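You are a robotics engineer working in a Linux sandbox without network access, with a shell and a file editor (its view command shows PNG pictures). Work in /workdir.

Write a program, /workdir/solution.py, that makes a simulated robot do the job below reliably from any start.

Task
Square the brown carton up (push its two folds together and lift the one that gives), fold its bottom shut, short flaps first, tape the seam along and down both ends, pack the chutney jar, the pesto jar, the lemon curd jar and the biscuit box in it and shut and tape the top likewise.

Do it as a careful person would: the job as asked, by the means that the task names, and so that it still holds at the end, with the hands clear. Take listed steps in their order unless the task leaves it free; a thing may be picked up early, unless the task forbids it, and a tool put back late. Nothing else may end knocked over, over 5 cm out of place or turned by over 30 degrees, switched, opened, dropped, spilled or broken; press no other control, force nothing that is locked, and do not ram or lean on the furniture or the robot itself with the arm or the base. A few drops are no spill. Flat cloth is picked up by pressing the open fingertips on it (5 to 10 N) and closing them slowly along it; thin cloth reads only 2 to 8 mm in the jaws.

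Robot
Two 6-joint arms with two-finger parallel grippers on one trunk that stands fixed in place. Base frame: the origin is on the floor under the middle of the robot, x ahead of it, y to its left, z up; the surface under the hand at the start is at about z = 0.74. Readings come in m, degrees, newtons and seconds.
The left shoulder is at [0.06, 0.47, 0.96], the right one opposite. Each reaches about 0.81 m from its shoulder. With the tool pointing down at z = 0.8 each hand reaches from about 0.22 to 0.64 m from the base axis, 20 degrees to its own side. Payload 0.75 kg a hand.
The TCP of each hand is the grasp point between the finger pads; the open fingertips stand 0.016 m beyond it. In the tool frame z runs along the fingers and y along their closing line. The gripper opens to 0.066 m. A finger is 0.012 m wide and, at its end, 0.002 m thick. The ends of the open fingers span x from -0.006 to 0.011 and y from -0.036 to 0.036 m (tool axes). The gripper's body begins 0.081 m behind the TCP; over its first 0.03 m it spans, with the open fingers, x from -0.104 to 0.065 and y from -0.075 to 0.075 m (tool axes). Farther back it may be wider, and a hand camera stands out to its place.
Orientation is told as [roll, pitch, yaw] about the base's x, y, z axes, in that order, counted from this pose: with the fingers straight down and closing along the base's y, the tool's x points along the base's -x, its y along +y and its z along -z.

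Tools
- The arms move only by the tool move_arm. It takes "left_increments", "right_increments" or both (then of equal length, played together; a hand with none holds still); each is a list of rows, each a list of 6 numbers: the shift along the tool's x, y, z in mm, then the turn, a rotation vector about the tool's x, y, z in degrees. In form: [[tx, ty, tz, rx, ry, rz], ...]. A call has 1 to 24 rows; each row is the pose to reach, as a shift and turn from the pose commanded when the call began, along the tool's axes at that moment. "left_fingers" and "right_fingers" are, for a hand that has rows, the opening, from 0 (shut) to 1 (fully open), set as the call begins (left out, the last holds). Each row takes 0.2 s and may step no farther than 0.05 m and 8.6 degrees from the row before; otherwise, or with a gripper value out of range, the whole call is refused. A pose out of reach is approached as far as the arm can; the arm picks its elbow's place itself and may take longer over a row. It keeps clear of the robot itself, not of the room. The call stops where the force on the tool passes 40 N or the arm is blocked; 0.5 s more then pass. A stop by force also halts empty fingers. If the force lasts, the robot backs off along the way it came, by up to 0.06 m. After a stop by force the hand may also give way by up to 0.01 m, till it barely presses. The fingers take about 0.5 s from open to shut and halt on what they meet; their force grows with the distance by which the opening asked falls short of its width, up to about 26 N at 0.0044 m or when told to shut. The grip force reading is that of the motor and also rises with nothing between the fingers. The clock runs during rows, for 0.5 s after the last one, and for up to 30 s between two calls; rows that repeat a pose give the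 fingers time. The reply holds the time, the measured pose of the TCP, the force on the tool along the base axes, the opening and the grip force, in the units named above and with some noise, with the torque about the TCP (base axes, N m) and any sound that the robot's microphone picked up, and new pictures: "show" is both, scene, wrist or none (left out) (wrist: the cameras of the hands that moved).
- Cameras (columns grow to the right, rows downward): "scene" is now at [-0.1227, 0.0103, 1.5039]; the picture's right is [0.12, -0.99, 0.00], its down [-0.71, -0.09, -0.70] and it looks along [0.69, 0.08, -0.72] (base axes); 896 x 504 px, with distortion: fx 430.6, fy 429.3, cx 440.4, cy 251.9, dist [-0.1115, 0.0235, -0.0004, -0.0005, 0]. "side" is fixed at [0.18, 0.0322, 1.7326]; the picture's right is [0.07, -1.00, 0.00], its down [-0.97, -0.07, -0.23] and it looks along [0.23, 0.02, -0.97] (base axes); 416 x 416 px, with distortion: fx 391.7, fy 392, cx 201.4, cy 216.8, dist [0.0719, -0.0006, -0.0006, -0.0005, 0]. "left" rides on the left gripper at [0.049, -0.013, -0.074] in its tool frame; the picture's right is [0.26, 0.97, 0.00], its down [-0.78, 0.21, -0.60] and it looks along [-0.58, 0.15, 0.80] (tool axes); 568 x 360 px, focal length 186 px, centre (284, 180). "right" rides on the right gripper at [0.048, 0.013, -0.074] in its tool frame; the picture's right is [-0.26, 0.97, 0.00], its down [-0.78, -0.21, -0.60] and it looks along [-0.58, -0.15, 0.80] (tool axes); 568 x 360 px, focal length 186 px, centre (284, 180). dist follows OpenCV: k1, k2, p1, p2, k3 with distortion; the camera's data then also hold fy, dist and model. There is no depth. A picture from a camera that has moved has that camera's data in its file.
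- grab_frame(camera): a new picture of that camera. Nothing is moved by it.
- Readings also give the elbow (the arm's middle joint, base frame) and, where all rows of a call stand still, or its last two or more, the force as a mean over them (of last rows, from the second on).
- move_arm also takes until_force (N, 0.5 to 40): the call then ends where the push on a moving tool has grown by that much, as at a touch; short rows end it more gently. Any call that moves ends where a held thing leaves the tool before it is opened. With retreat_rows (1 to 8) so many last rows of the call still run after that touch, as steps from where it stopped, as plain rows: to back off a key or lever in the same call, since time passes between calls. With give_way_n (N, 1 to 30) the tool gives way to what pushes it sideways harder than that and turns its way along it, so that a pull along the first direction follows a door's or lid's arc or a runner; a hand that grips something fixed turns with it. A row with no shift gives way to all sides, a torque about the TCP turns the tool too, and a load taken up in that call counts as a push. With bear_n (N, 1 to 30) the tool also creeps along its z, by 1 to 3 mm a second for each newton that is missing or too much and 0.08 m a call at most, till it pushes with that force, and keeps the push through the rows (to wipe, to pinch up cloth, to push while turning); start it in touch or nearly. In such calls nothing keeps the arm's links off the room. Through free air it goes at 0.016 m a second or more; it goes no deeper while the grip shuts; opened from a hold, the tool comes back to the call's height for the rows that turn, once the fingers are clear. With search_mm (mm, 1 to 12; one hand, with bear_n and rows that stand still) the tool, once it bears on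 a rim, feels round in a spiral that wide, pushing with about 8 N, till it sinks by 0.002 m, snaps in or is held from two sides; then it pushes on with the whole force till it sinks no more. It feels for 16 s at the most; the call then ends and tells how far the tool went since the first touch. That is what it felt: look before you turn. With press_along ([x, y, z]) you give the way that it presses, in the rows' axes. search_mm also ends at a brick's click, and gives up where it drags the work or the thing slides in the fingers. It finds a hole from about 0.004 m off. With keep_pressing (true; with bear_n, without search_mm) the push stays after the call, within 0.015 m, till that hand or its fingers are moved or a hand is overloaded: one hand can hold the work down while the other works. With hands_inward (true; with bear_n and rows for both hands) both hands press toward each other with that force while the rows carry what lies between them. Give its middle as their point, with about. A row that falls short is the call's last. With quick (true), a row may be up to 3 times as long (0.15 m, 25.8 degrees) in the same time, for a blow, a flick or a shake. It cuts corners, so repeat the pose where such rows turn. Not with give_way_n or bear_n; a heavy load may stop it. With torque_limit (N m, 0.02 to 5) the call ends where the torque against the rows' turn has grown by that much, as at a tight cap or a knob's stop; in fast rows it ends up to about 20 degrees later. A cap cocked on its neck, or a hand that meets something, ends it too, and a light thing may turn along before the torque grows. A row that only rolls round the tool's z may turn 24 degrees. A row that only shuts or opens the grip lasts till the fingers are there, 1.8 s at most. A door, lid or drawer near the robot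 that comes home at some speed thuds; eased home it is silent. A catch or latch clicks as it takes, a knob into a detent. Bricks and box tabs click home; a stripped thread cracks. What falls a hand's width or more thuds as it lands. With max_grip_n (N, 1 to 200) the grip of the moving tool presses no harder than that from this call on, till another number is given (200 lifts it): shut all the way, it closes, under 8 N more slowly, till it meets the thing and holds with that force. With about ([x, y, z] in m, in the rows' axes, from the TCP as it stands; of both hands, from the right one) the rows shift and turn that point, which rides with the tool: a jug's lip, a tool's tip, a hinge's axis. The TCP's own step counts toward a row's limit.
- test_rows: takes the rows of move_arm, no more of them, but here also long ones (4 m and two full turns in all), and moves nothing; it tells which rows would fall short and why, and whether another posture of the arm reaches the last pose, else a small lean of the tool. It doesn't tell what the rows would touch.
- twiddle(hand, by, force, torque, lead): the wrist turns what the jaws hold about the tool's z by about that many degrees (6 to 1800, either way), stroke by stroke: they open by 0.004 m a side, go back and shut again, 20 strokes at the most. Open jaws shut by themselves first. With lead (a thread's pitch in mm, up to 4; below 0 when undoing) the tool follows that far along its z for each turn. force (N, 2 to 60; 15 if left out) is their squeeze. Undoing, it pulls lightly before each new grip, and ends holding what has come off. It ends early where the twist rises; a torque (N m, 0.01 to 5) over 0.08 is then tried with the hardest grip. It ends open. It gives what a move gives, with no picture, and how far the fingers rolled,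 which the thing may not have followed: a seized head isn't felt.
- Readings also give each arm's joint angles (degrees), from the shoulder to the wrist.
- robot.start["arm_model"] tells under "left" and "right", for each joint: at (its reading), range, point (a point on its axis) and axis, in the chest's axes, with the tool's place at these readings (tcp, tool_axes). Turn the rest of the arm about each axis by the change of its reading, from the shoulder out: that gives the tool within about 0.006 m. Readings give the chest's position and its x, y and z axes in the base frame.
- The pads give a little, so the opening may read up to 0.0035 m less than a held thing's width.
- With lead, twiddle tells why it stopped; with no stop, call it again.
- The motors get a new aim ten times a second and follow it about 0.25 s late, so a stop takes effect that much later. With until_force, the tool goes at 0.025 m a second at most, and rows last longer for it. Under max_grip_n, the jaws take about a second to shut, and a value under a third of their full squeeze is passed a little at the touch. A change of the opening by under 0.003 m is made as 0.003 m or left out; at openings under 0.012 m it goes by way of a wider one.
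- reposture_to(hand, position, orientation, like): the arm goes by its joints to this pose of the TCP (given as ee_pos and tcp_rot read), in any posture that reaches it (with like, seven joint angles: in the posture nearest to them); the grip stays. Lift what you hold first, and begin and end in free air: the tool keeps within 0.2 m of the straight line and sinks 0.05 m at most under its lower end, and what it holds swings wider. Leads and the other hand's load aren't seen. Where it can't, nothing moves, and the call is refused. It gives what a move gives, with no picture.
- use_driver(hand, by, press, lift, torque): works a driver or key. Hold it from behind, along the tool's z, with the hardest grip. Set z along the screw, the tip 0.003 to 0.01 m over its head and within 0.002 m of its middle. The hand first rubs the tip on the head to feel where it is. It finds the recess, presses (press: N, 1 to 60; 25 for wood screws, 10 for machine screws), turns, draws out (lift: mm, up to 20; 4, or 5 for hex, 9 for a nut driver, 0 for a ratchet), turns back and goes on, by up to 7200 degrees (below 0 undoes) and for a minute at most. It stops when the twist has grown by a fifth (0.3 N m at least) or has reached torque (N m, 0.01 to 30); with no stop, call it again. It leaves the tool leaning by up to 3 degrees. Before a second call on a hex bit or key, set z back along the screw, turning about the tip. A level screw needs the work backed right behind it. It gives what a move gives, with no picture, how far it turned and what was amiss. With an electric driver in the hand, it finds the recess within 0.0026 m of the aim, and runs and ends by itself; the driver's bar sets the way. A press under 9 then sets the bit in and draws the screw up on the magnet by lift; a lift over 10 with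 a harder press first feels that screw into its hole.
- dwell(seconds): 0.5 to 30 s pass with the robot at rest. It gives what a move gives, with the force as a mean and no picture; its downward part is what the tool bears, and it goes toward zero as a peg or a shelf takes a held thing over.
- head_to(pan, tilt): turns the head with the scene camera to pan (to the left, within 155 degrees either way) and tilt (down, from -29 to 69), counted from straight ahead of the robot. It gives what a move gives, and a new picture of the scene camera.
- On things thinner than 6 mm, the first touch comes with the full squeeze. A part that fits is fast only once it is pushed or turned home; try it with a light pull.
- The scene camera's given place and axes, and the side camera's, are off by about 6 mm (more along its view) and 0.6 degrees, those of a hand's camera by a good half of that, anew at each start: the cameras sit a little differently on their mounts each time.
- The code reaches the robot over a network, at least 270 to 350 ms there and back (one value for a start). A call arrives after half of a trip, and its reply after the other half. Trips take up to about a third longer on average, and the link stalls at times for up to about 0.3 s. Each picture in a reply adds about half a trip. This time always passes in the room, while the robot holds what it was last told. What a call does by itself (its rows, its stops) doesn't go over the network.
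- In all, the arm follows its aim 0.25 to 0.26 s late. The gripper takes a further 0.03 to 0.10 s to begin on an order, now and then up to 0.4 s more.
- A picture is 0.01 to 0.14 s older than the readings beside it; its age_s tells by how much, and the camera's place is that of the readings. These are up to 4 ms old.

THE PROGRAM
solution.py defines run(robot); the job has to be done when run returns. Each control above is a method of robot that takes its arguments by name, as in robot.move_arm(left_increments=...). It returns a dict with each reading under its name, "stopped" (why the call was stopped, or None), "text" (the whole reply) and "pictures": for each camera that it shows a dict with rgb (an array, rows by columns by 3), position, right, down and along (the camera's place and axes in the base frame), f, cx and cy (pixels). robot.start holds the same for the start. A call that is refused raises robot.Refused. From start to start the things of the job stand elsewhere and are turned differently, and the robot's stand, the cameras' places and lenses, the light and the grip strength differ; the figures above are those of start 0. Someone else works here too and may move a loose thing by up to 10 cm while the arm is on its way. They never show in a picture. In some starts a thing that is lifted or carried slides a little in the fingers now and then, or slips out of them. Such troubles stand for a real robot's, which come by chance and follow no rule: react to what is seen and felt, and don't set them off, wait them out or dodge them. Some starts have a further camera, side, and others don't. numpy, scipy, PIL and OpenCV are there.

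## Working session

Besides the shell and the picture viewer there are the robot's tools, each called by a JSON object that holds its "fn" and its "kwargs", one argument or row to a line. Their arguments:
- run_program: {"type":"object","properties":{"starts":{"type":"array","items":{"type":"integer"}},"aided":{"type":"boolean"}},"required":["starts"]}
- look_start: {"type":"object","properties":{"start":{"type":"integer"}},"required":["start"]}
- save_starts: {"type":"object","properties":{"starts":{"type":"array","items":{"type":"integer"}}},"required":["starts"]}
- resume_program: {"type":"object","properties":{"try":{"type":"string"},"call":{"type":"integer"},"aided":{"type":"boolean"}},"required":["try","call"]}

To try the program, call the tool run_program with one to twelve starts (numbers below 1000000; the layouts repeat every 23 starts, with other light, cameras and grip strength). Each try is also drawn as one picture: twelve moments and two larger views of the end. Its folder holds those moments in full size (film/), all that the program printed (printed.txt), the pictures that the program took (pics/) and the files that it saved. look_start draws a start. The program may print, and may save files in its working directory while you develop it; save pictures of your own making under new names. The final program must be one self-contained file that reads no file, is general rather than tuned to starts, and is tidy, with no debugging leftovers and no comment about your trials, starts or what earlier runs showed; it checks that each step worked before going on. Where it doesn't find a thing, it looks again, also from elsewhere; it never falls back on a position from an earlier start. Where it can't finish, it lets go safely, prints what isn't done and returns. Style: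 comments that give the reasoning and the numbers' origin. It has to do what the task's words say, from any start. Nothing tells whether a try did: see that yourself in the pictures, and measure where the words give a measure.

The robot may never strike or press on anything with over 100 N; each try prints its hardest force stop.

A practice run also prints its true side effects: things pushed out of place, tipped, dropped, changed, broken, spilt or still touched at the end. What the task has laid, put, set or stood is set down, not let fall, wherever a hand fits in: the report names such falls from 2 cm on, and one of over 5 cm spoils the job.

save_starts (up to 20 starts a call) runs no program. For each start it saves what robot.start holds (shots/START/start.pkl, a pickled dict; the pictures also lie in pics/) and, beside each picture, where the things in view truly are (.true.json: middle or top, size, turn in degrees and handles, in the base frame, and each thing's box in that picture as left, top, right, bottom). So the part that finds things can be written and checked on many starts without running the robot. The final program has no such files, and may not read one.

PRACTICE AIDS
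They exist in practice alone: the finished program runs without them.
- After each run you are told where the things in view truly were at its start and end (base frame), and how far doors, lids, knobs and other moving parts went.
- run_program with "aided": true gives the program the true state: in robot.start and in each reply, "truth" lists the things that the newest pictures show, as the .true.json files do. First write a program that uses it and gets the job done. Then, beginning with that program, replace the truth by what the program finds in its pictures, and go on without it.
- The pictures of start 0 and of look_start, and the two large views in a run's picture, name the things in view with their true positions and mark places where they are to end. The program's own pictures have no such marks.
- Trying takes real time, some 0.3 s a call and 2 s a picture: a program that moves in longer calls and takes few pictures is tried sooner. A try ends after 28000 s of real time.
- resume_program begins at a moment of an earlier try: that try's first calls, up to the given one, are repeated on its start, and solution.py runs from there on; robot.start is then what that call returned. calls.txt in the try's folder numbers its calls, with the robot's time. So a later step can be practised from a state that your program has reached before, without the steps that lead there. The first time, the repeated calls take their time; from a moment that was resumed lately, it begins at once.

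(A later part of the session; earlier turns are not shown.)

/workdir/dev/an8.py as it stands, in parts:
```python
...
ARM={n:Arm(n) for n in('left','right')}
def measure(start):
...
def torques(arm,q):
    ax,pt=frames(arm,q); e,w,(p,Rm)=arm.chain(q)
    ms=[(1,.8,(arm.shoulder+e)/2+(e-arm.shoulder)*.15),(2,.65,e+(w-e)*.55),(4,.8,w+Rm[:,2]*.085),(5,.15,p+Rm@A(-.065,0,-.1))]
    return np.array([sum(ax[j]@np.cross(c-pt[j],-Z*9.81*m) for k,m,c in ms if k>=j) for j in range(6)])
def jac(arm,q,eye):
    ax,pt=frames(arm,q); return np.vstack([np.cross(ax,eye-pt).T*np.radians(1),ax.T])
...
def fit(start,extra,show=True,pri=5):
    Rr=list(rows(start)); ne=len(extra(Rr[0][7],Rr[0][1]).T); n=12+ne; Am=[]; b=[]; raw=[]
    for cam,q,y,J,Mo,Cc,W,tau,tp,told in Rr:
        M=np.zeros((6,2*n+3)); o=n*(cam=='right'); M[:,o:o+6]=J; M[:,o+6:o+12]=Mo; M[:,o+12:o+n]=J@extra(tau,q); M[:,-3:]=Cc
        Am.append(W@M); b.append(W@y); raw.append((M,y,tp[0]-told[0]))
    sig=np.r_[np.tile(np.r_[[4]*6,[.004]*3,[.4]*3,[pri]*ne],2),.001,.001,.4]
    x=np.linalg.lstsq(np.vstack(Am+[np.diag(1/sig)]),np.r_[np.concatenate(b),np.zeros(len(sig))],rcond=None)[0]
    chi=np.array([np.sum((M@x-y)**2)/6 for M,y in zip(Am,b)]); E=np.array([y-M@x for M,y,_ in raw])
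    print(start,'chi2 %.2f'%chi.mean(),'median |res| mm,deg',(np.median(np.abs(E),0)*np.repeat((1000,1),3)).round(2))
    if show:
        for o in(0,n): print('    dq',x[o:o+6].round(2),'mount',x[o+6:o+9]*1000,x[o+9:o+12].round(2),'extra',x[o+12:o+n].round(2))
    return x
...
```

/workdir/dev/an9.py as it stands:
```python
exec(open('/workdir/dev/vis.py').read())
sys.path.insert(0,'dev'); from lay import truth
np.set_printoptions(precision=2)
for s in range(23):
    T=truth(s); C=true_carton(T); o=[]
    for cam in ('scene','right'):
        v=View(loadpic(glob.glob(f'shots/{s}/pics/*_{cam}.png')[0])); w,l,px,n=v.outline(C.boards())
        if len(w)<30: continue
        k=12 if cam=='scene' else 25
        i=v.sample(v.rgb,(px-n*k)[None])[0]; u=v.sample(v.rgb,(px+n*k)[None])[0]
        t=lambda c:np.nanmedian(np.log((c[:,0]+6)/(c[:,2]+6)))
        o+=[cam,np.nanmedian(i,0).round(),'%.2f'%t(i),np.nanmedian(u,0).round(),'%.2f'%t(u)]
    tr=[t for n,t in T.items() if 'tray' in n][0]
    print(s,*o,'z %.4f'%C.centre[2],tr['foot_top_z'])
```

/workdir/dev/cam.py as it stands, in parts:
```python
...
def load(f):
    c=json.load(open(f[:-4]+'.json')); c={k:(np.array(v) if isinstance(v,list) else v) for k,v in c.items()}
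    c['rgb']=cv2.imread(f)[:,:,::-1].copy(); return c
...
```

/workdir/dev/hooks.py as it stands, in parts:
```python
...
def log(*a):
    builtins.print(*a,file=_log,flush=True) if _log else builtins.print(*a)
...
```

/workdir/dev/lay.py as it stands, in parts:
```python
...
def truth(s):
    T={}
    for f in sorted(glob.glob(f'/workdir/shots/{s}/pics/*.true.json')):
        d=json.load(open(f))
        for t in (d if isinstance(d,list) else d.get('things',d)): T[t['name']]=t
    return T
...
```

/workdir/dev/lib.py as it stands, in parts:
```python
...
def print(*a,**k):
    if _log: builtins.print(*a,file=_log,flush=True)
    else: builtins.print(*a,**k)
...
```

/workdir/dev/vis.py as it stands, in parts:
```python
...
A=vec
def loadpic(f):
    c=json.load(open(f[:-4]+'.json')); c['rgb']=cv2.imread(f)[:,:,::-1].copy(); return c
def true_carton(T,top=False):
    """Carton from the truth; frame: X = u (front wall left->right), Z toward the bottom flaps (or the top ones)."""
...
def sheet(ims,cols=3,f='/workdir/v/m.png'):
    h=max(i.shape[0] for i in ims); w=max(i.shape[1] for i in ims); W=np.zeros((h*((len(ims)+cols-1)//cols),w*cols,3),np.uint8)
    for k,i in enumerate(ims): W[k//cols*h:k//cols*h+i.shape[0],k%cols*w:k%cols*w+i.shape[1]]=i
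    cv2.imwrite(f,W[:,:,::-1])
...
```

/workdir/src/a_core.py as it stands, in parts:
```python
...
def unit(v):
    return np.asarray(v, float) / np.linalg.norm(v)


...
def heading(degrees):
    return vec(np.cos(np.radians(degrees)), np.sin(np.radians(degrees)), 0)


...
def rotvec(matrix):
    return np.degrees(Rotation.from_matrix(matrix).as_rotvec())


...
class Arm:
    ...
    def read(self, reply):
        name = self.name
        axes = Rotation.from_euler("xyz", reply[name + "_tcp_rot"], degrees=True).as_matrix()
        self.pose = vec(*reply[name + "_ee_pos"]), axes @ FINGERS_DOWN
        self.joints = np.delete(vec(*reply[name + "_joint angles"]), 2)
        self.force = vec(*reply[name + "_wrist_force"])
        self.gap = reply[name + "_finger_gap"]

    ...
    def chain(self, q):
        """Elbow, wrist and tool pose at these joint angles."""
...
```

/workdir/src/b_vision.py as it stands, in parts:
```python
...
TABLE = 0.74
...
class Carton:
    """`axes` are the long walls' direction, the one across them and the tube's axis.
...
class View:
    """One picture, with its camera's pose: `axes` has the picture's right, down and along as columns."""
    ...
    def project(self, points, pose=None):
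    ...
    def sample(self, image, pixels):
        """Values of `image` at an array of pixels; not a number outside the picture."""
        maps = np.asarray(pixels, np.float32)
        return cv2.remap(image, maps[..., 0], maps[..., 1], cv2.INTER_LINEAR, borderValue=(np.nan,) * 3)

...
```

```bash
cd /workdir && python3 - <<'E'
import sys; sys.path.insert(0,'dev')
from lay import truth
T=truth(4); print(list(T)); print(T['brown carton inside'])
T=truth(0)
for n in T:
    if 'carton' not in n or 'inside' in n or n=='brown carton': print(n,{k:v for k,v in T[n].items() if k not in('name','box')})
E
cat >> dev/vis.py <<'E'
def flat_truth(T):
    i=T['brown carton inside']; u=heading(i['yaw']); v=np.cross(Z,u); o=A(*i['top'])+v*.0445+u*.075; o[2]=.7464
    return Carton(o,np.column_stack([u,Z,np.cross(u,Z)]),2.2)
E
python3 - <<'E'
exec(open('/workdir/dev/vis.py').read())
sys.path.insert(0,'dev'); from lay import truth
np.set_printoptions(precision=4)
for s in (0,1,2,3):
    T=truth(s); C=true_carton(T); D=flat_truth(T); print(C.centre-D.centre,C.corner,rotvec(C.axes@D.axes.T),C.upper,C.lower)
E
```

```text
['chutney jar', 'brown carton inside', 'pesto jar', 'lemon curd jar', 'biscuit box', 'brown carton back bottom flap', 'brown carton front bottom flap', 'brown carton left bottom flap', 'brown carton right bottom flap', 'brown carton back wall', 'brown carton left wall', 'pantry tray', 'brown carton back top flap', 'brown carton left top flap', 'brown carton front top flap']
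{'name': 'brown carton inside', 'top': [0.461, -0.113, 0.818], 'size': [0.188, 0.138], 'yaw': -112.0}
brown carton {'centre': [0.358, 0.006, 0.742], 'size': [0.2, 0.101, 0.004], 'yaw': -72.0, 'tilt': 0, 'foot_top_z': [0.74, 0.743]}
chutney jar {'centre': [0.684, 0.192, 0.778], 'size': [0.052, 0.052, 0.069], 'yaw': 73.0, 'tilt': 0, 'foot_top_z': [0.744, 0.813]}
brown carton inside {'top': [0.316, -0.008, 0.818], 'size': [0.188, 0.138], 'yaw': -72.0}
pesto jar {'centre': [0.605, 0.204, 0.778], 'size': [0.052, 0.052, 0.069], 'yaw': 82.0, 'tilt': 0, 'foot_top_z': [0.744, 0.813]}
lemon curd jar {'centre': [0.526, 0.217, 0.778], 'size': [0.052, 0.052, 0.069], 'yaw': 91.0, 'tilt': 0, 'foot_top_z': [0.744, 0.813]}
biscuit box {'centre': [0.447, 0.229, 0.774], 'size': [0.045, 0.085, 0.06], 'yaw': 81.0, 'tilt': 0, 'foot_top_z': [0.744, 0.804]}
pantry tray {'centre': [0.558, 0.212, 0.746], 'size': [0.11, 0.34, 0.012], 'yaw': 81.0, 'tilt': 0, 'foot_top_z': [0.74, 0.752]}
[-0.0009  0.0001 -0.    ] 2.0 [ 0.      0.     -0.4744] [0. 0. 0. 0.] [0. 0. 0. 0.]
[ 0.0003  0.0001 -0.    ] 2.0 [0.     0.     0.1805] [0. 0. 0. 0.] [0. 0. 0. 0.]
[ 0.0011  0.0002 -0.    ] 2.0 [0.     0.     0.5256] [0. 0. 0. 0.] [0. 0. 0. 0.]
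[-0.0001 -0.     -0.    ] 2.0 [0.     0.     0.2153] [0. 0. 0. 0.] [0. 0. 0. 0.]
```

```bash
cd /workdir && sed -i 's/C=true_carton(T); o=\[\]/C=flat_truth(T); o=[]/; s/,.z %.4f.%C.centre\[2\],tr\[.foot_top_z.\]//' dev/an9.py && sed -i 's/,2.2)/,2.0)/' dev/vis.py && python3 dev/an9.py | cut -c1-130
```

```text
0 scene [156. 120.  80.] 0.64 [209. 197. 178.] 0.16 right [160. 123.  81.] 0.65 [192. 179. 158.] 0.18
1 scene [141. 113.  77.] 0.58 [194. 189. 174.] 0.11 right [166. 127.  87.] 0.61 [203. 190. 174.] 0.15
2 scene [128.  98.  63.] 0.68 [178. 168. 147.] 0.18 right [141. 108.  69.] 0.67 [195. 182. 159.] 0.20
3 scene [135. 104.  71.] 0.60 [180. 171. 157.] 0.13 right [140. 106.  71.] 0.65 [181. 167. 150.] 0.17
4 scene [132. 100.  65.] 0.65 [200. 186. 167.] 0.17 right [137. 104.  68.] 0.62 [212. 199. 179.] 0.16
5 scene [147. 109.  71.] 0.69 [182. 167. 144.] 0.21 right [133.  93.  58.] 0.76 [157. 138. 116.] 0.29
6 scene [124.  94.  64.] 0.62 [176. 166. 153.] 0.14 right [113.  87.  59.] 0.60 [158. 151. 139.] 0.12Traceback (most recent call last):
  File "/workdir/dev/an9.py", line 13, in <module>
    tr=[t for n,t in T.items() if 'tray' in n][0]
       ~~~~~~~~~~~~~~~~~~~~~~~~~~~~~~~~~~~~~~~^^^
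IndexError: list index out of range
```

```bash
cd /workdir && sed -i '/tr=\[t for/d' dev/an9.py && python3 dev/an9.py | cut -c1-130 | tail -16; python3 - <<'E'
import cv2,glob,numpy as np
ims=[cv2.imread(glob.glob(f'/workdir/shots/{s}/pics/*_scene.png')[0])[60:460,100:800] for s in (4,7,9,12,15,20)]
cv2.imwrite('/workdir/v/m.png',np.vstack([np.hstack(ims[i:i+2]) for i in (0,2,4)]))
E
```

```text
7 scene [152. 113.  74.] 0.67 [205. 189. 167.] 0.20 right [144. 108.  71.] 0.66 [194. 178. 159.] 0.19
8 scene [135. 100.  64.] 0.71 [187. 168. 146.] 0.21 right [151. 109.  69.] 0.74 [208. 182. 157.] 0.26
9 scene [126.  96.  66.] 0.61 [154. 144. 130.] 0.15 right [128. 100.  68.] 0.59 [184. 177. 161.] 0.12
10 scene [193. 146.  94.] 0.68 [228. 209. 183.] 0.17 right [183. 136.  85.] 0.72 [208. 191. 169.] 0.19
11 scene [132.  98.  63.] 0.68 [168. 155. 139.] 0.20 right [124.  90.  57.] 0.73 [169. 153. 133.] 0.24
12 scene [172. 126.  76.] 0.77 [228. 203. 170.] 0.26 right [159. 112.  68.] 0.80 [180. 156. 135.] 0.28
13 scene [149. 109.  69.] 0.72 [200. 180. 158.] 0.23 right [157. 119.  79.] 0.66 [206. 187. 166.] 0.18
14 scene [196. 149.  92.] 0.72 [253. 240. 208.] 0.18 right [155. 118.  71.] 0.72 [199. 185. 157.] 0.19
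15 scene [164. 128.  88.] 0.59 [209. 198. 183.] 0.13 right [161. 130.  97.] 0.49 [206. 203. 199.] 0.04
16 scene [131.  95.  60.] 0.72 [169. 152. 133.] 0.23 right [150. 112.  73.] 0.68 [201. 184. 163.] 0.21
17 scene [133. 103.  71.] 0.61 [188. 178. 165.] 0.13 right [143. 109.  75.] 0.61 [142. 132. 116.] 0.17
18 scene [136.  98.  60.] 0.79 [172. 152. 128.] 0.29 right [131. 103.  68.] 0.62 [187. 183. 161.] 0.14
19 scene [148. 108.  73.] 0.68 [180. 162. 145.] 0.21 right [130.  92.  61.] 0.70 [171. 151. 136.] 0.22
20 scene [173. 129.  82.] 0.72 [229. 210. 181.] 0.22 right [152. 110.  67.] 0.76 [212. 189. 160.] 0.27
21 scene [167. 121.  74.] 0.77 [190. 167. 142.] 0.29 right [164. 124.  76.] 0.73 [188. 171. 145.] 0.24
22 scene [149. 110.  74.] 0.66 [169. 153. 140.] 0.18 right [162. 119.  78.] 0.70 [188. 169. 150.] 0.23
```

View /workdir/v/m.png

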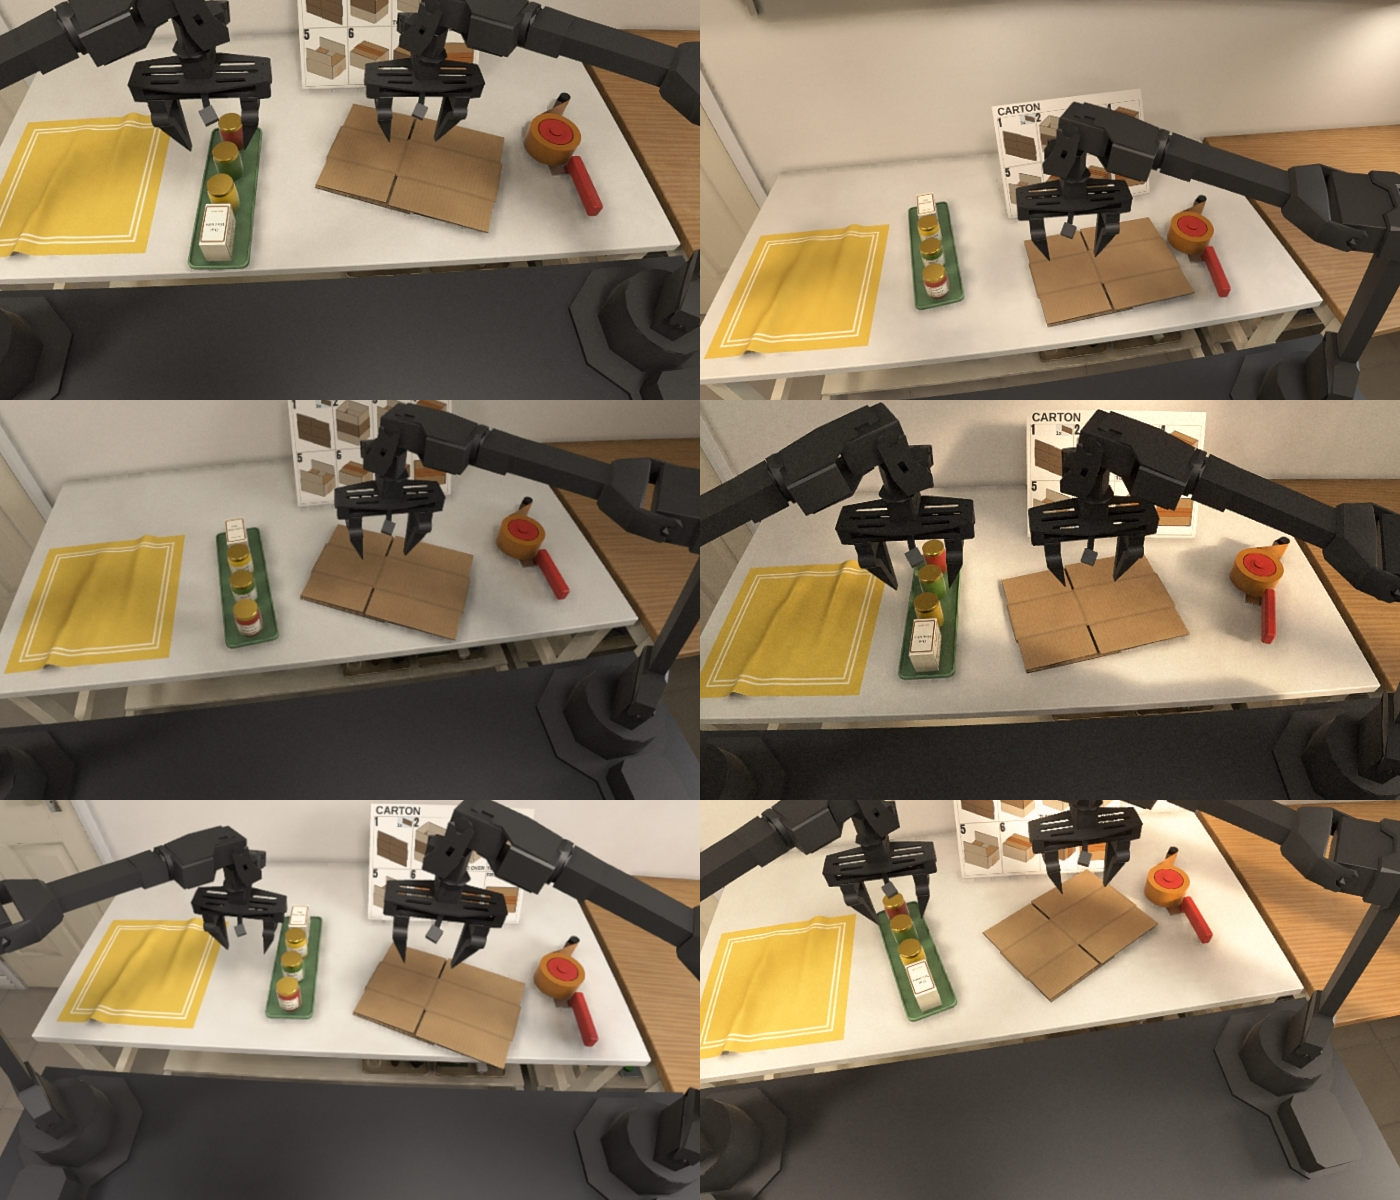

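```bash
cd /workdir && cat > dev/an10.py <<'E'
exec(open('/workdir/dev/vis.py').read())
ims=[]
for s in range(23):
    v=View(loadpic(glob.glob(f'shots/{s}/pics/*_scene.png')[0]))
    xs=np.arange(.8,.1,-.004); ys=np.arange(.45,-.75,-.004); P=np.stack([*np.meshgrid(xs,ys,indexing='ij'),np.full((len(xs),len(ys)),.74)],-1)
    im=np.nan_to_num(v.sample(v.rgb,v.project(P.reshape(-1,3)).reshape(len(xs),len(ys),2))).astype(np.uint8).copy()
    px=lambda p:(int((.45-p[1])/.004),int((.8-p[0])/.004))
    for x in (.2,.25): cv2.line(im,px((x,.45)),px((x,-.75)),(0,255,255))
    a=heading(158); sd=np.cross(Z,a); cv2.polylines(im,[np.array([px(A(.35,-.065,0)+a*i*.104+sd*j*.079) for i,j in((1,1),(1,-1),(-1,-1),(-1,1))])],1,(0,0,255))
    cv2.putText(im,str(s),(3,15),0,.5,(255,0,0),2); ims.append(im)
sheet(ims,5)
E
python3 dev/an10.py
```

```text
(no output)
```

View /workdir/v/m.png

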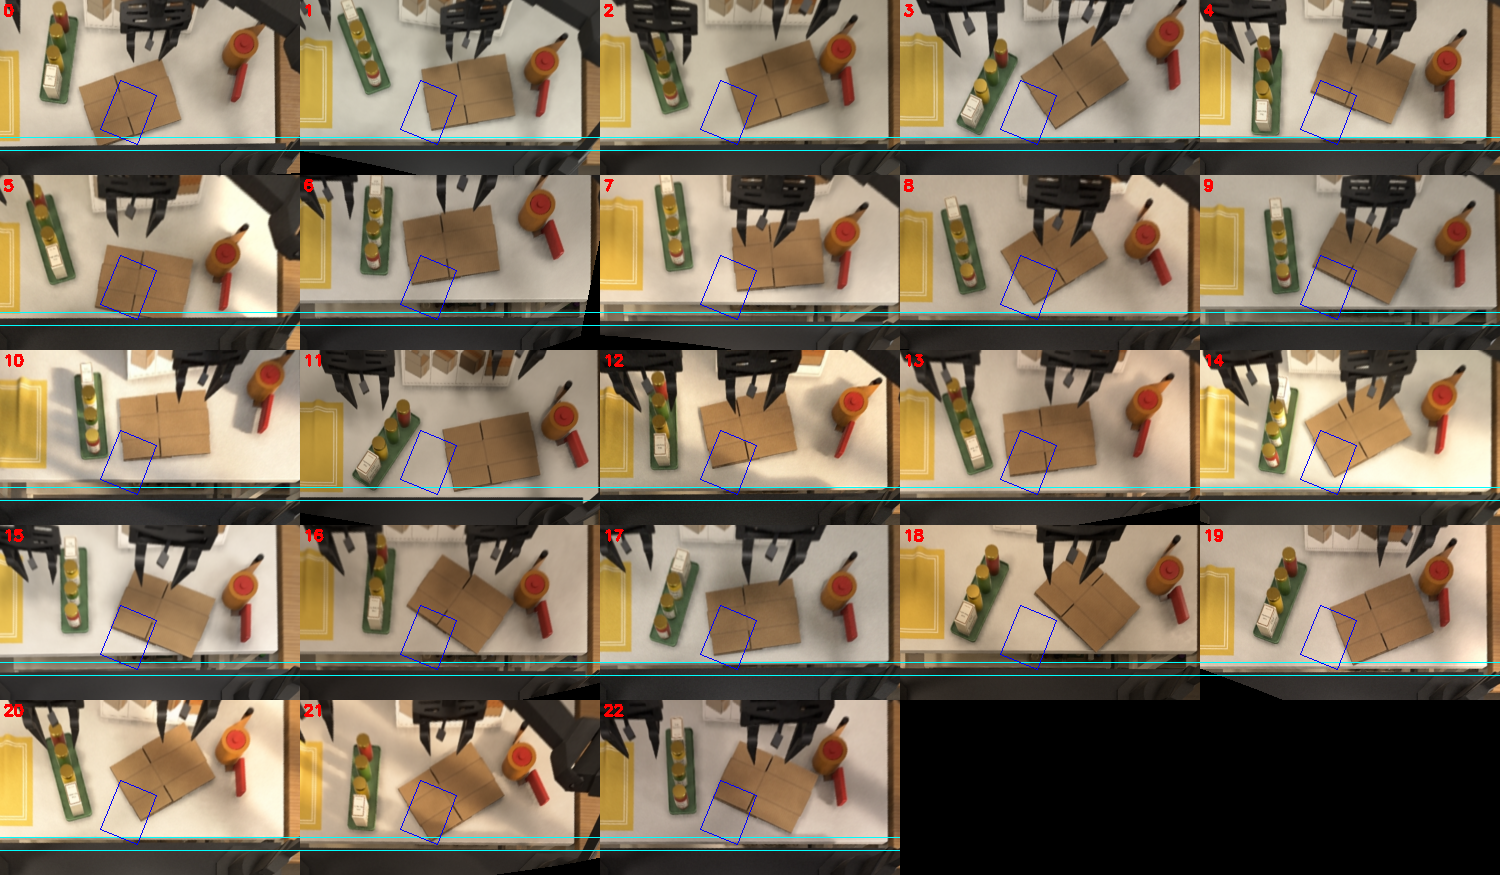

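```bash
cd /workdir
cat > dev/an11.py <<'E'
exec(open('/workdir/dev/vis.py').read())
sys.path.insert(0,'dev'); from lay import truth
for s in range(23):
    v=View(loadpic(glob.glob(f'shots/{s}/pics/*_scene.png')[0]))
    xs=np.arange(.36,.17,-.002); ys=np.arange(.3,-.5,-.01); best=[]
    for sl in np.arange(-.08,.081,.01):
        P=np.stack([xs[:,None]+sl*(ys+.06),ys+0*xs[:,None],np.full((len(xs),len(ys)),.74)],-1)
        im=v.sample(v.rgb,v.project(P.reshape(-1,3)).reshape(len(xs),len(ys),2)); b=np.log(im[...,2]+6); t=np.log(im[...,0]+6)-b
        d=np.nanmedian(np.where(t[:-4]<.38,b[:-4]-b[4:],0),1); best.append(d)
    best=np.array(best); d=best.max(0); i=[i for i in range(1,len(d)-1) if d[i]>.08 and d[i]>=d[i-1] and d[i]>d[i+1]]
    T=truth(s); P=np.array([t['centre'] for n,t in T.items() if 'jar' in n or 'biscuit' in n]); g=T.get('red tape gun',{})
    print(s,['%.3f %.2f %d'%(xs[k+2],d[k],best[:,k].argmax()-8) for k in i[:3]],(P[np.argsort(P[:,0])][[0,-1],:2]*100).ravel(),g.get('centre'))
E
python3 dev/an11.py
```

```text
0 ['0.222 1.27 -1'] [44.7 22.9 68.4 19.2] None
1 ['0.234 0.51 0', '0.228 0.53 -3', '0.220 0.32 0'] [47.9 14.7 70.4 23.2] None
2 ['0.248 0.37 -1', '0.240 0.59 0', '0.230 0.48 -4'] [39.2 15.6 62.2 22.5] None
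3 ['0.252 0.41 -1', '0.244 0.56 0', '0.240 0.55 -1'] [32.6 15.  54.   4.1] None
4 ['0.254 0.40 1', '0.250 0.40 3', '0.244 0.70 1'] [30.7 18.3 54.7 17.5] None
5 ['0.230 1.16 0'] [41.8 21.5 64.8 28.2] None
6 ['0.302 0.33 0', '0.298 0.37 2', '0.292 0.75 0'] [43.4 15.  67.4 13.5] None
7 ['0.290 0.36 3', '0.282 0.67 0', '0.240 0.42 1'] [46.  13.1 69.8 16.5] None
8 ['0.240 0.58 1', '0.228 0.34 -4', '0.218 0.25 0'] [36.9 16.9 60.3 22.4] None
9 ['0.276 0.34 0', '0.264 0.71 0', '0.214 0.48 0'] [39.  10.6 62.8 13.2] None
10 ['0.280 0.42 3', '0.272 0.85 0', '0.224 0.54 0'] [41.9  8.1 65.8 10.3] None
11 ['0.212 1.29 0'] [31.9 16.1 51.9  2.9] None
12 ['0.248 0.42 -1', '0.244 0.44 1'] [37.7 19.8 61.7 20.3] None
13 ['0.238 0.39 0', '0.234 0.41 1', '0.228 0.40 -1'] [37.6 15.3 60.3 22.9] None
14 ['0.234 0.72 0', '0.224 0.36 -4'] [35.3 16.6 59.  12.7] None
15 ['0.290 0.31 -1', '0.278 0.55 -1', '0.226 0.41 -1'] [41.8 16.  65.8 16.4] None
16 ['0.294 0.32 0', '0.282 0.61 0', '0.234 0.40 1'] [42.3 14.8 66.3 12.9] [0.487, -0.469, 0.769]
17 ['0.242 0.62 -1', '0.228 0.27 -1'] [35.9 18.7 58.8 11.7] None
18 ['0.300 0.45 0', '0.288 0.71 1'] [39.6 17.7 61.4  7.6] None
19 ['0.232 0.38 2', '0.226 0.39 0', '0.216 0.45 -2'] [40.4 17.5 62.8  8.9] [0.545, -0.486, 0.769]
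20 ['0.242 0.69 0'] [37.4 14.7 60.6 20.8] None
21 ['0.234 0.42 1', '0.230 0.46 3', '0.224 0.46 1'] [34.7 20.8 58.7 19.2] None
22 ['0.230 0.40 2', '0.216 0.61 -3', '0.208 0.79 1'] [39.6 12.5 63.6 13.6] None
```

```bash
cd /workdir && cat > dev/an12.py <<'E'
exec(open('/workdir/dev/an8.py').read().split("if __name__")[0])
np.set_printoptions(precision=2)
for s in (0,5,14):
    out,cc=measure(s); E=[]; Mo=[]
    for cam,told,pose,H,(q,tp,F,gap,gq) in out:
        p=ARM[cam].chain(q)[2]; E.append(np.r_[(tp[0]-p[0])*1000,rotvec(tp[1]@p[1].T)]); Mo.append(np.r_[tp[1].T@(told[0]-tp[0])*1000,rotvec(tp[1].T@told[1])])
    E=np.array(E); Mo=np.array(Mo); k=np.array([o[0]=='left' for o in out])
    print(s,'ee-chain',E[k].mean(0),E[k].std(0),E[~k].mean(0),E[~k].std(0)); print('   mount',Mo[k].mean(0),Mo[k].std(0),Mo[~k].mean(0))
    D,T,S=pickle.load(open('runs/098_start%s/cal.pkl'%s,'rb')); print([{k:v for k,v in D[i][1].items() if k not in('rgb','position','right','down','along')} for i in(1,-5)])
E
python3 dev/an12.py
```

```text
0 ee-chain [-0.04 -0.02  0.   -0.03  0.03  0.04] [0.24 0.2  0.26 0.06 0.05 0.06] [ 0.01 -0.02  0.07  0.01  0.   -0.04] [0.26 0.25 0.22 0.06 0.04 0.05]
   mount [ 48.31 -13.25 -74.01 -31.13 -23.98  72.45] [0.74 0.57 0.35 0.09 0.07 0.07] [ 48.37  12.94 -73.81 -25.67 -33.38 100.81]
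[{'f': 186.2, 'cx': 284.0, 'cy': 180.0, 'age_s': 0.053}, {'f': 186.2, 'cx': 284.0, 'cy': 180.0, 'age_s': 0.027}]
5 ee-chain [-0.1  -0.   -0.07 -0.01  0.02  0.03] [0.27 0.23 0.34 0.06 0.07 0.05] [-0.02  0.04 -0.05  0.01  0.01 -0.03] [0.2  0.23 0.26 0.06 0.05 0.05]
   mount [ 49.05 -12.64 -74.17 -31.12 -23.93  72.41] [0.57 0.9  0.57 0.13 0.16 0.11] [ 48.51  12.42 -73.73 -25.72 -33.38 100.8 ]
[{'f': 186.2, 'cx': 284.0, 'cy': 180.0, 'age_s': 0.045}, {'f': 186.2, 'cx': 284.0, 'cy': 180.0, 'age_s': 0.022}]
14 ee-chain [-0.    0.01  0.14 -0.04  0.01  0.04] [0.3  0.2  0.32 0.05 0.05 0.05] [ 0.04  0.02  0.04  0.02 -0.01 -0.04] [0.25 0.28 0.25 0.06 0.07 0.05]
   mount [ 48.45 -13.35 -73.69 -31.1  -24.01  72.46] [0.52 0.52 0.42 0.12 0.09 0.14] [ 48.72  13.08 -74.29 -25.63 -33.38 100.86]
[{'f': 186.2, 'cx': 284.0, 'cy': 180.0, 'age_s': 0.04}, {'f': 186.2, 'cx': 284.0, 'cy': 180.0, 'age_s': 0.054}]
```

```bash
cd /workdir && cat > dev/an13.py <<'E'
exec(open('/workdir/dev/an8.py').read().split("if __name__")[0])
np.set_printoptions(precision=2)
def fit2(start,src,extra,pri):
    out,cc=measure(start); Rr=[]
    for cam,told,pose,H,(q,tp,F,gap,gq) in out:
        arm=ARM[cam]; o0=[o for o in out if o[0]==cam][0]; t0=o0[4][1]; m=(t0[1].T@(o0[1][0]-t0[0]),t0[1].T@o0[1][1])
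        if src=='tool': told=(tp[0]+tp[1]@m[0],tp[1]@m[1])
        if src=='joints': tp=arm.chain(q)[2]; told=(tp[0]+tp[1]@m[0],tp[1]@m[1])
        y=np.r_[pose[0]-told[0],rotvec(pose[1]@told[1].T)]; J=jac(arm,q,told[0]); Mo=np.kron(np.eye(2),tp[1])
        Cc=np.zeros((6,3)); Cc[0,0]=Cc[1,1]=1; Cc[:3,2]=np.cross(Z,told[0]-cc)*np.radians(1); Cc[5,2]=1
        cov=np.linalg.inv(H*4+np.diag(1/np.repeat((.05,10),3)**2))+np.diag(np.repeat((.0003,.05),3)**2)
        Rr.append((cam,y,np.hstack([J,Mo,extra(arm,q,J,told,cc)]),Cc,np.linalg.cholesky(np.linalg.inv(cov)).T,told))
    n=Rr[0][2].shape[1]; Ms=[]
    for cam,y,Jx,Cc,W,told in Rr:
        M=np.zeros((6,2*n+3)); o=n*(cam=='right'); M[:,o:o+n]=Jx; M[:,-3:]=Cc; Ms.append(M)
    sig=np.r_[np.tile(np.r_[[4]*6,[.004]*3,[.4]*3,[pri]*(n-12)],2),.001,.001,.4]
    x=np.linalg.lstsq(np.vstack([r[4]@M for r,M in zip(Rr,Ms)]+[np.diag(1/sig)]),np.r_[np.concatenate([r[4]@r[1] for r in Rr]),np.zeros(len(sig))],rcond=None)[0]
    E=np.array([r[1]-M@x for r,M in zip(Rr,Ms)]); chi=np.mean([np.sum((r[4]@e)**2)/6 for r,e in zip(Rr,E)])
    at=np.array([e[:3]+np.cross(np.radians(e[3:]),cc-r[5][0]) for r,e in zip(Rr,E)])
    print('  ',start,'chi2 %.2f'%chi,'rms at carton',np.sqrt((at**2).mean(0))*1000,'extra',x[12:n],x[n+12:2*n])
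def shifts(arm,q,J,told,cc):
    e,w,(p,Rm)=arm.chain(q); return np.vstack([np.column_stack([X,Y,Z,unit(e-arm.shoulder),unit(w-e)])*.001,np.zeros((3,5))])
def focal(arm,q,J,told,cc): return np.r_[told[1][:,2]*((cc-told[0])@told[1][:,2])*.01,0,0,0][:,None]
def tilt(arm,q,J,told,cc): return np.column_stack([np.r_[np.cross(a,told[0]-arm.shoulder)*np.radians(1),a] for a in (X,Y)])
none=lambda *a:np.zeros((6,0))
flex=lambda arm,q,J,told,cc:(J*torques(arm,q))[:,1:]
def harm(k): return lambda arm,q,J,told,cc:np.hstack([J*np.sin(k*np.radians(q)),J*np.cos(k*np.radians(q))])
for name,src,ex,pri in (('told','told',none,1),('tool','tool',none,1),('joints','joints',none,1),('shifts','tool',shifts,3),('focal','tool',focal,2),('tilt','tool',tilt,1),('flex','tool',flex,1),('h1','tool',harm(1),.3),('h2','tool',harm(2),.3),('h4','tool',harm(4),.3)):
    print(name)
    for s in(0,5,14): fit2(s,src,ex,pri)
E
python3 dev/an13.py | cut -c1-170
```

```text
told
   0 chi2 3.66 rms at carton [1.17 0.95 0.86] extra [] []
   5 chi2 5.25 rms at carton [1.18 1.05 1.08] extra [] []
   14 chi2 2.24 rms at carton [0.93 1.58 0.99] extra [] []
tool
   0 chi2 4.42 rms at carton [1.32 1.05 0.99] extra [] []
   5 chi2 6.55 rms at carton [1.33 1.18 1.22] extra [] []
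   14 chi2 3.70 rms at carton [1.19 1.56 1.14] extra [] []
joints
   0 chi2 4.46 rms at carton [1.29 1.05 1.02] extra [] []
   5 chi2 6.81 rms at carton [1.36 1.22 1.22] extra [] []
   14 chi2 4.11 rms at carton [1.25 1.66 1.18] extra [] []
shifts
   0 chi2 3.43 rms at carton [1.05 1.07 1.  ] extra [ 4.58 -5.87 -4.58 -4.25 -3.96] [-1.21  1.9  -1.31 -2.29 -2.38]
   5 chi2 6.09 rms at carton [1.13 1.23 1.23] extra [ 0.65 -3.4  -0.92 -3.4  -2.84] [-2.96  1.02  0.67 -2.35 -1.79]
   14 chi2 3.22 rms at carton [1.17 1.49 1.07] extra [-1.   -2.95 -5.22 -1.93 -3.52] [-1.68  3.6   1.54 -1.66 -1.73]
focal
   0 chi2 4.27 rms at carton [1.3  1.07 0.96] extra [1.09] [1.35]
   5 chi2 6.44 rms at carton [1.33 1.14 1.24] extra [1.43] [-0.48]
   14 chi2 3.66 rms at carton [1.19 1.56 1.13] extra [0.15] [-0.51]
tilt
   0 chi2 3.92 rms at carton [1.32 1.05 0.93] extra [-0.61 -0.13] [0.11 0.32]
   5 chi2 5.49 rms at carton [1.27 1.15 1.21] extra [-0.52 -0.45] [0.41 0.51]
   14 chi2 3.33 rms at carton [1.12 1.58 1.09] extra [-0.43 -0.03] [ 0.01 -0.36]
flex
   0 chi2 4.23 rms at carton [1.24 1.07 1.  ] extra [-0.01  0.14  0.29  0.1  -0.25] [ 0.03 -0.09  0.02  0.27  0.35]
   5 chi2 6.30 rms at carton [1.29 1.18 1.28] extra [ 0.01  0.11 -0.15 -0.14  0.61] [ 0.05  0.16  0.22 -0.24 -0.12]
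   14 chi2 3.44 rms at carton [1.19 1.56 1.06] extra [ 0.03 -0.02 -0.02  0.2  -0.45] [ 0.04  0.09 -0.17 -0.29 -0.67]
h1
   0 chi2 3.78 rms at carton [1.09 1.   0.96] extra [-0.24 -0.5  -0.07 -0.09 -0.15  0.12  0.51  0.05  0.34 -0.25  0.18 -0.07] [ 0.21  0.01  0.45 -0.02  0.34 -0.04  0.53  
   5 chi2 5.61 rms at carton [1.25 1.17 1.24] extra [-0.4  -0.43 -0.05  0.11 -0.08 -0.04  0.31  0.23  0.34 -0.26  0.08  0.18] [ 0.58  0.12 -0.03 -0.37 -0.02 -0.07 -0.09 -
   14 chi2 3.01 rms at carton [1.17 1.45 1.08] extra [-0.18  0.02 -0.04  0.09 -0.6  -0.01  0.48  0.07  0.18 -0.03 -0.04  0.16] [-0.01  0.06 -0.33  0.24  0.04 -0.03  0.39 
h2
   0 chi2 3.75 rms at carton [1.09 0.99 0.97] extra [ 0.19 -0.29  0.2  -0.03  0.04  0.08  0.3   0.11  0.03 -0.09  0.11  0.04] [ 0.13 -0.02  0.13 -0.03  0.06 -0.08  0.11 -
   5 chi2 5.58 rms at carton [1.24 1.18 1.26] extra [-0.01 -0.21  0.18  0.06 -0.02 -0.06  0.28  0.15  0.03 -0.12  0.06  0.1 ] [ 0.09 -0.03  0.16 -0.22  0.12 -0.15 -0.22 -
   14 chi2 2.96 rms at carton [1.18 1.43 1.08] extra [ 0.15  0.09  0.09  0.09 -0.16  0.07  0.23  0.05  0.05 -0.05  0.23  0.07] [ 0.1   0.08  0.    0.17 -0.08  0.03  0.15 
h4
   0 chi2 3.79 rms at carton [1.08 0.99 0.96] extra [ 0.13 -0.03 -0.09  0.01  0.02  0.06 -0.15  0.13 -0.06 -0.06 -0.05  0.09] [ 0.04 -0.01 -0.06  0.01 -0.05 -0.01 -0.03 -
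   5 chi2 6.02 rms at carton [1.25 1.13 1.24] extra [ 0.11 -0.02 -0.02 -0.03  0.01 -0.01 -0.01  0.05  0.01 -0.05  0.05 -0.04] [-0.02 -0.06 -0.05 -0.07  0.   -0.03 -0.04 -
   14 chi2 3.10 rms at carton [1.15 1.41 1.1 ] extra [ 0.1  -0.06 -0.02  0.02  0.11  0.07 -0.07 -0.01 -0.01 -0.03  0.01 -0.05] [ 0.01 -0.    0.03  0.12  0.05 -0.05 -0.05 
```

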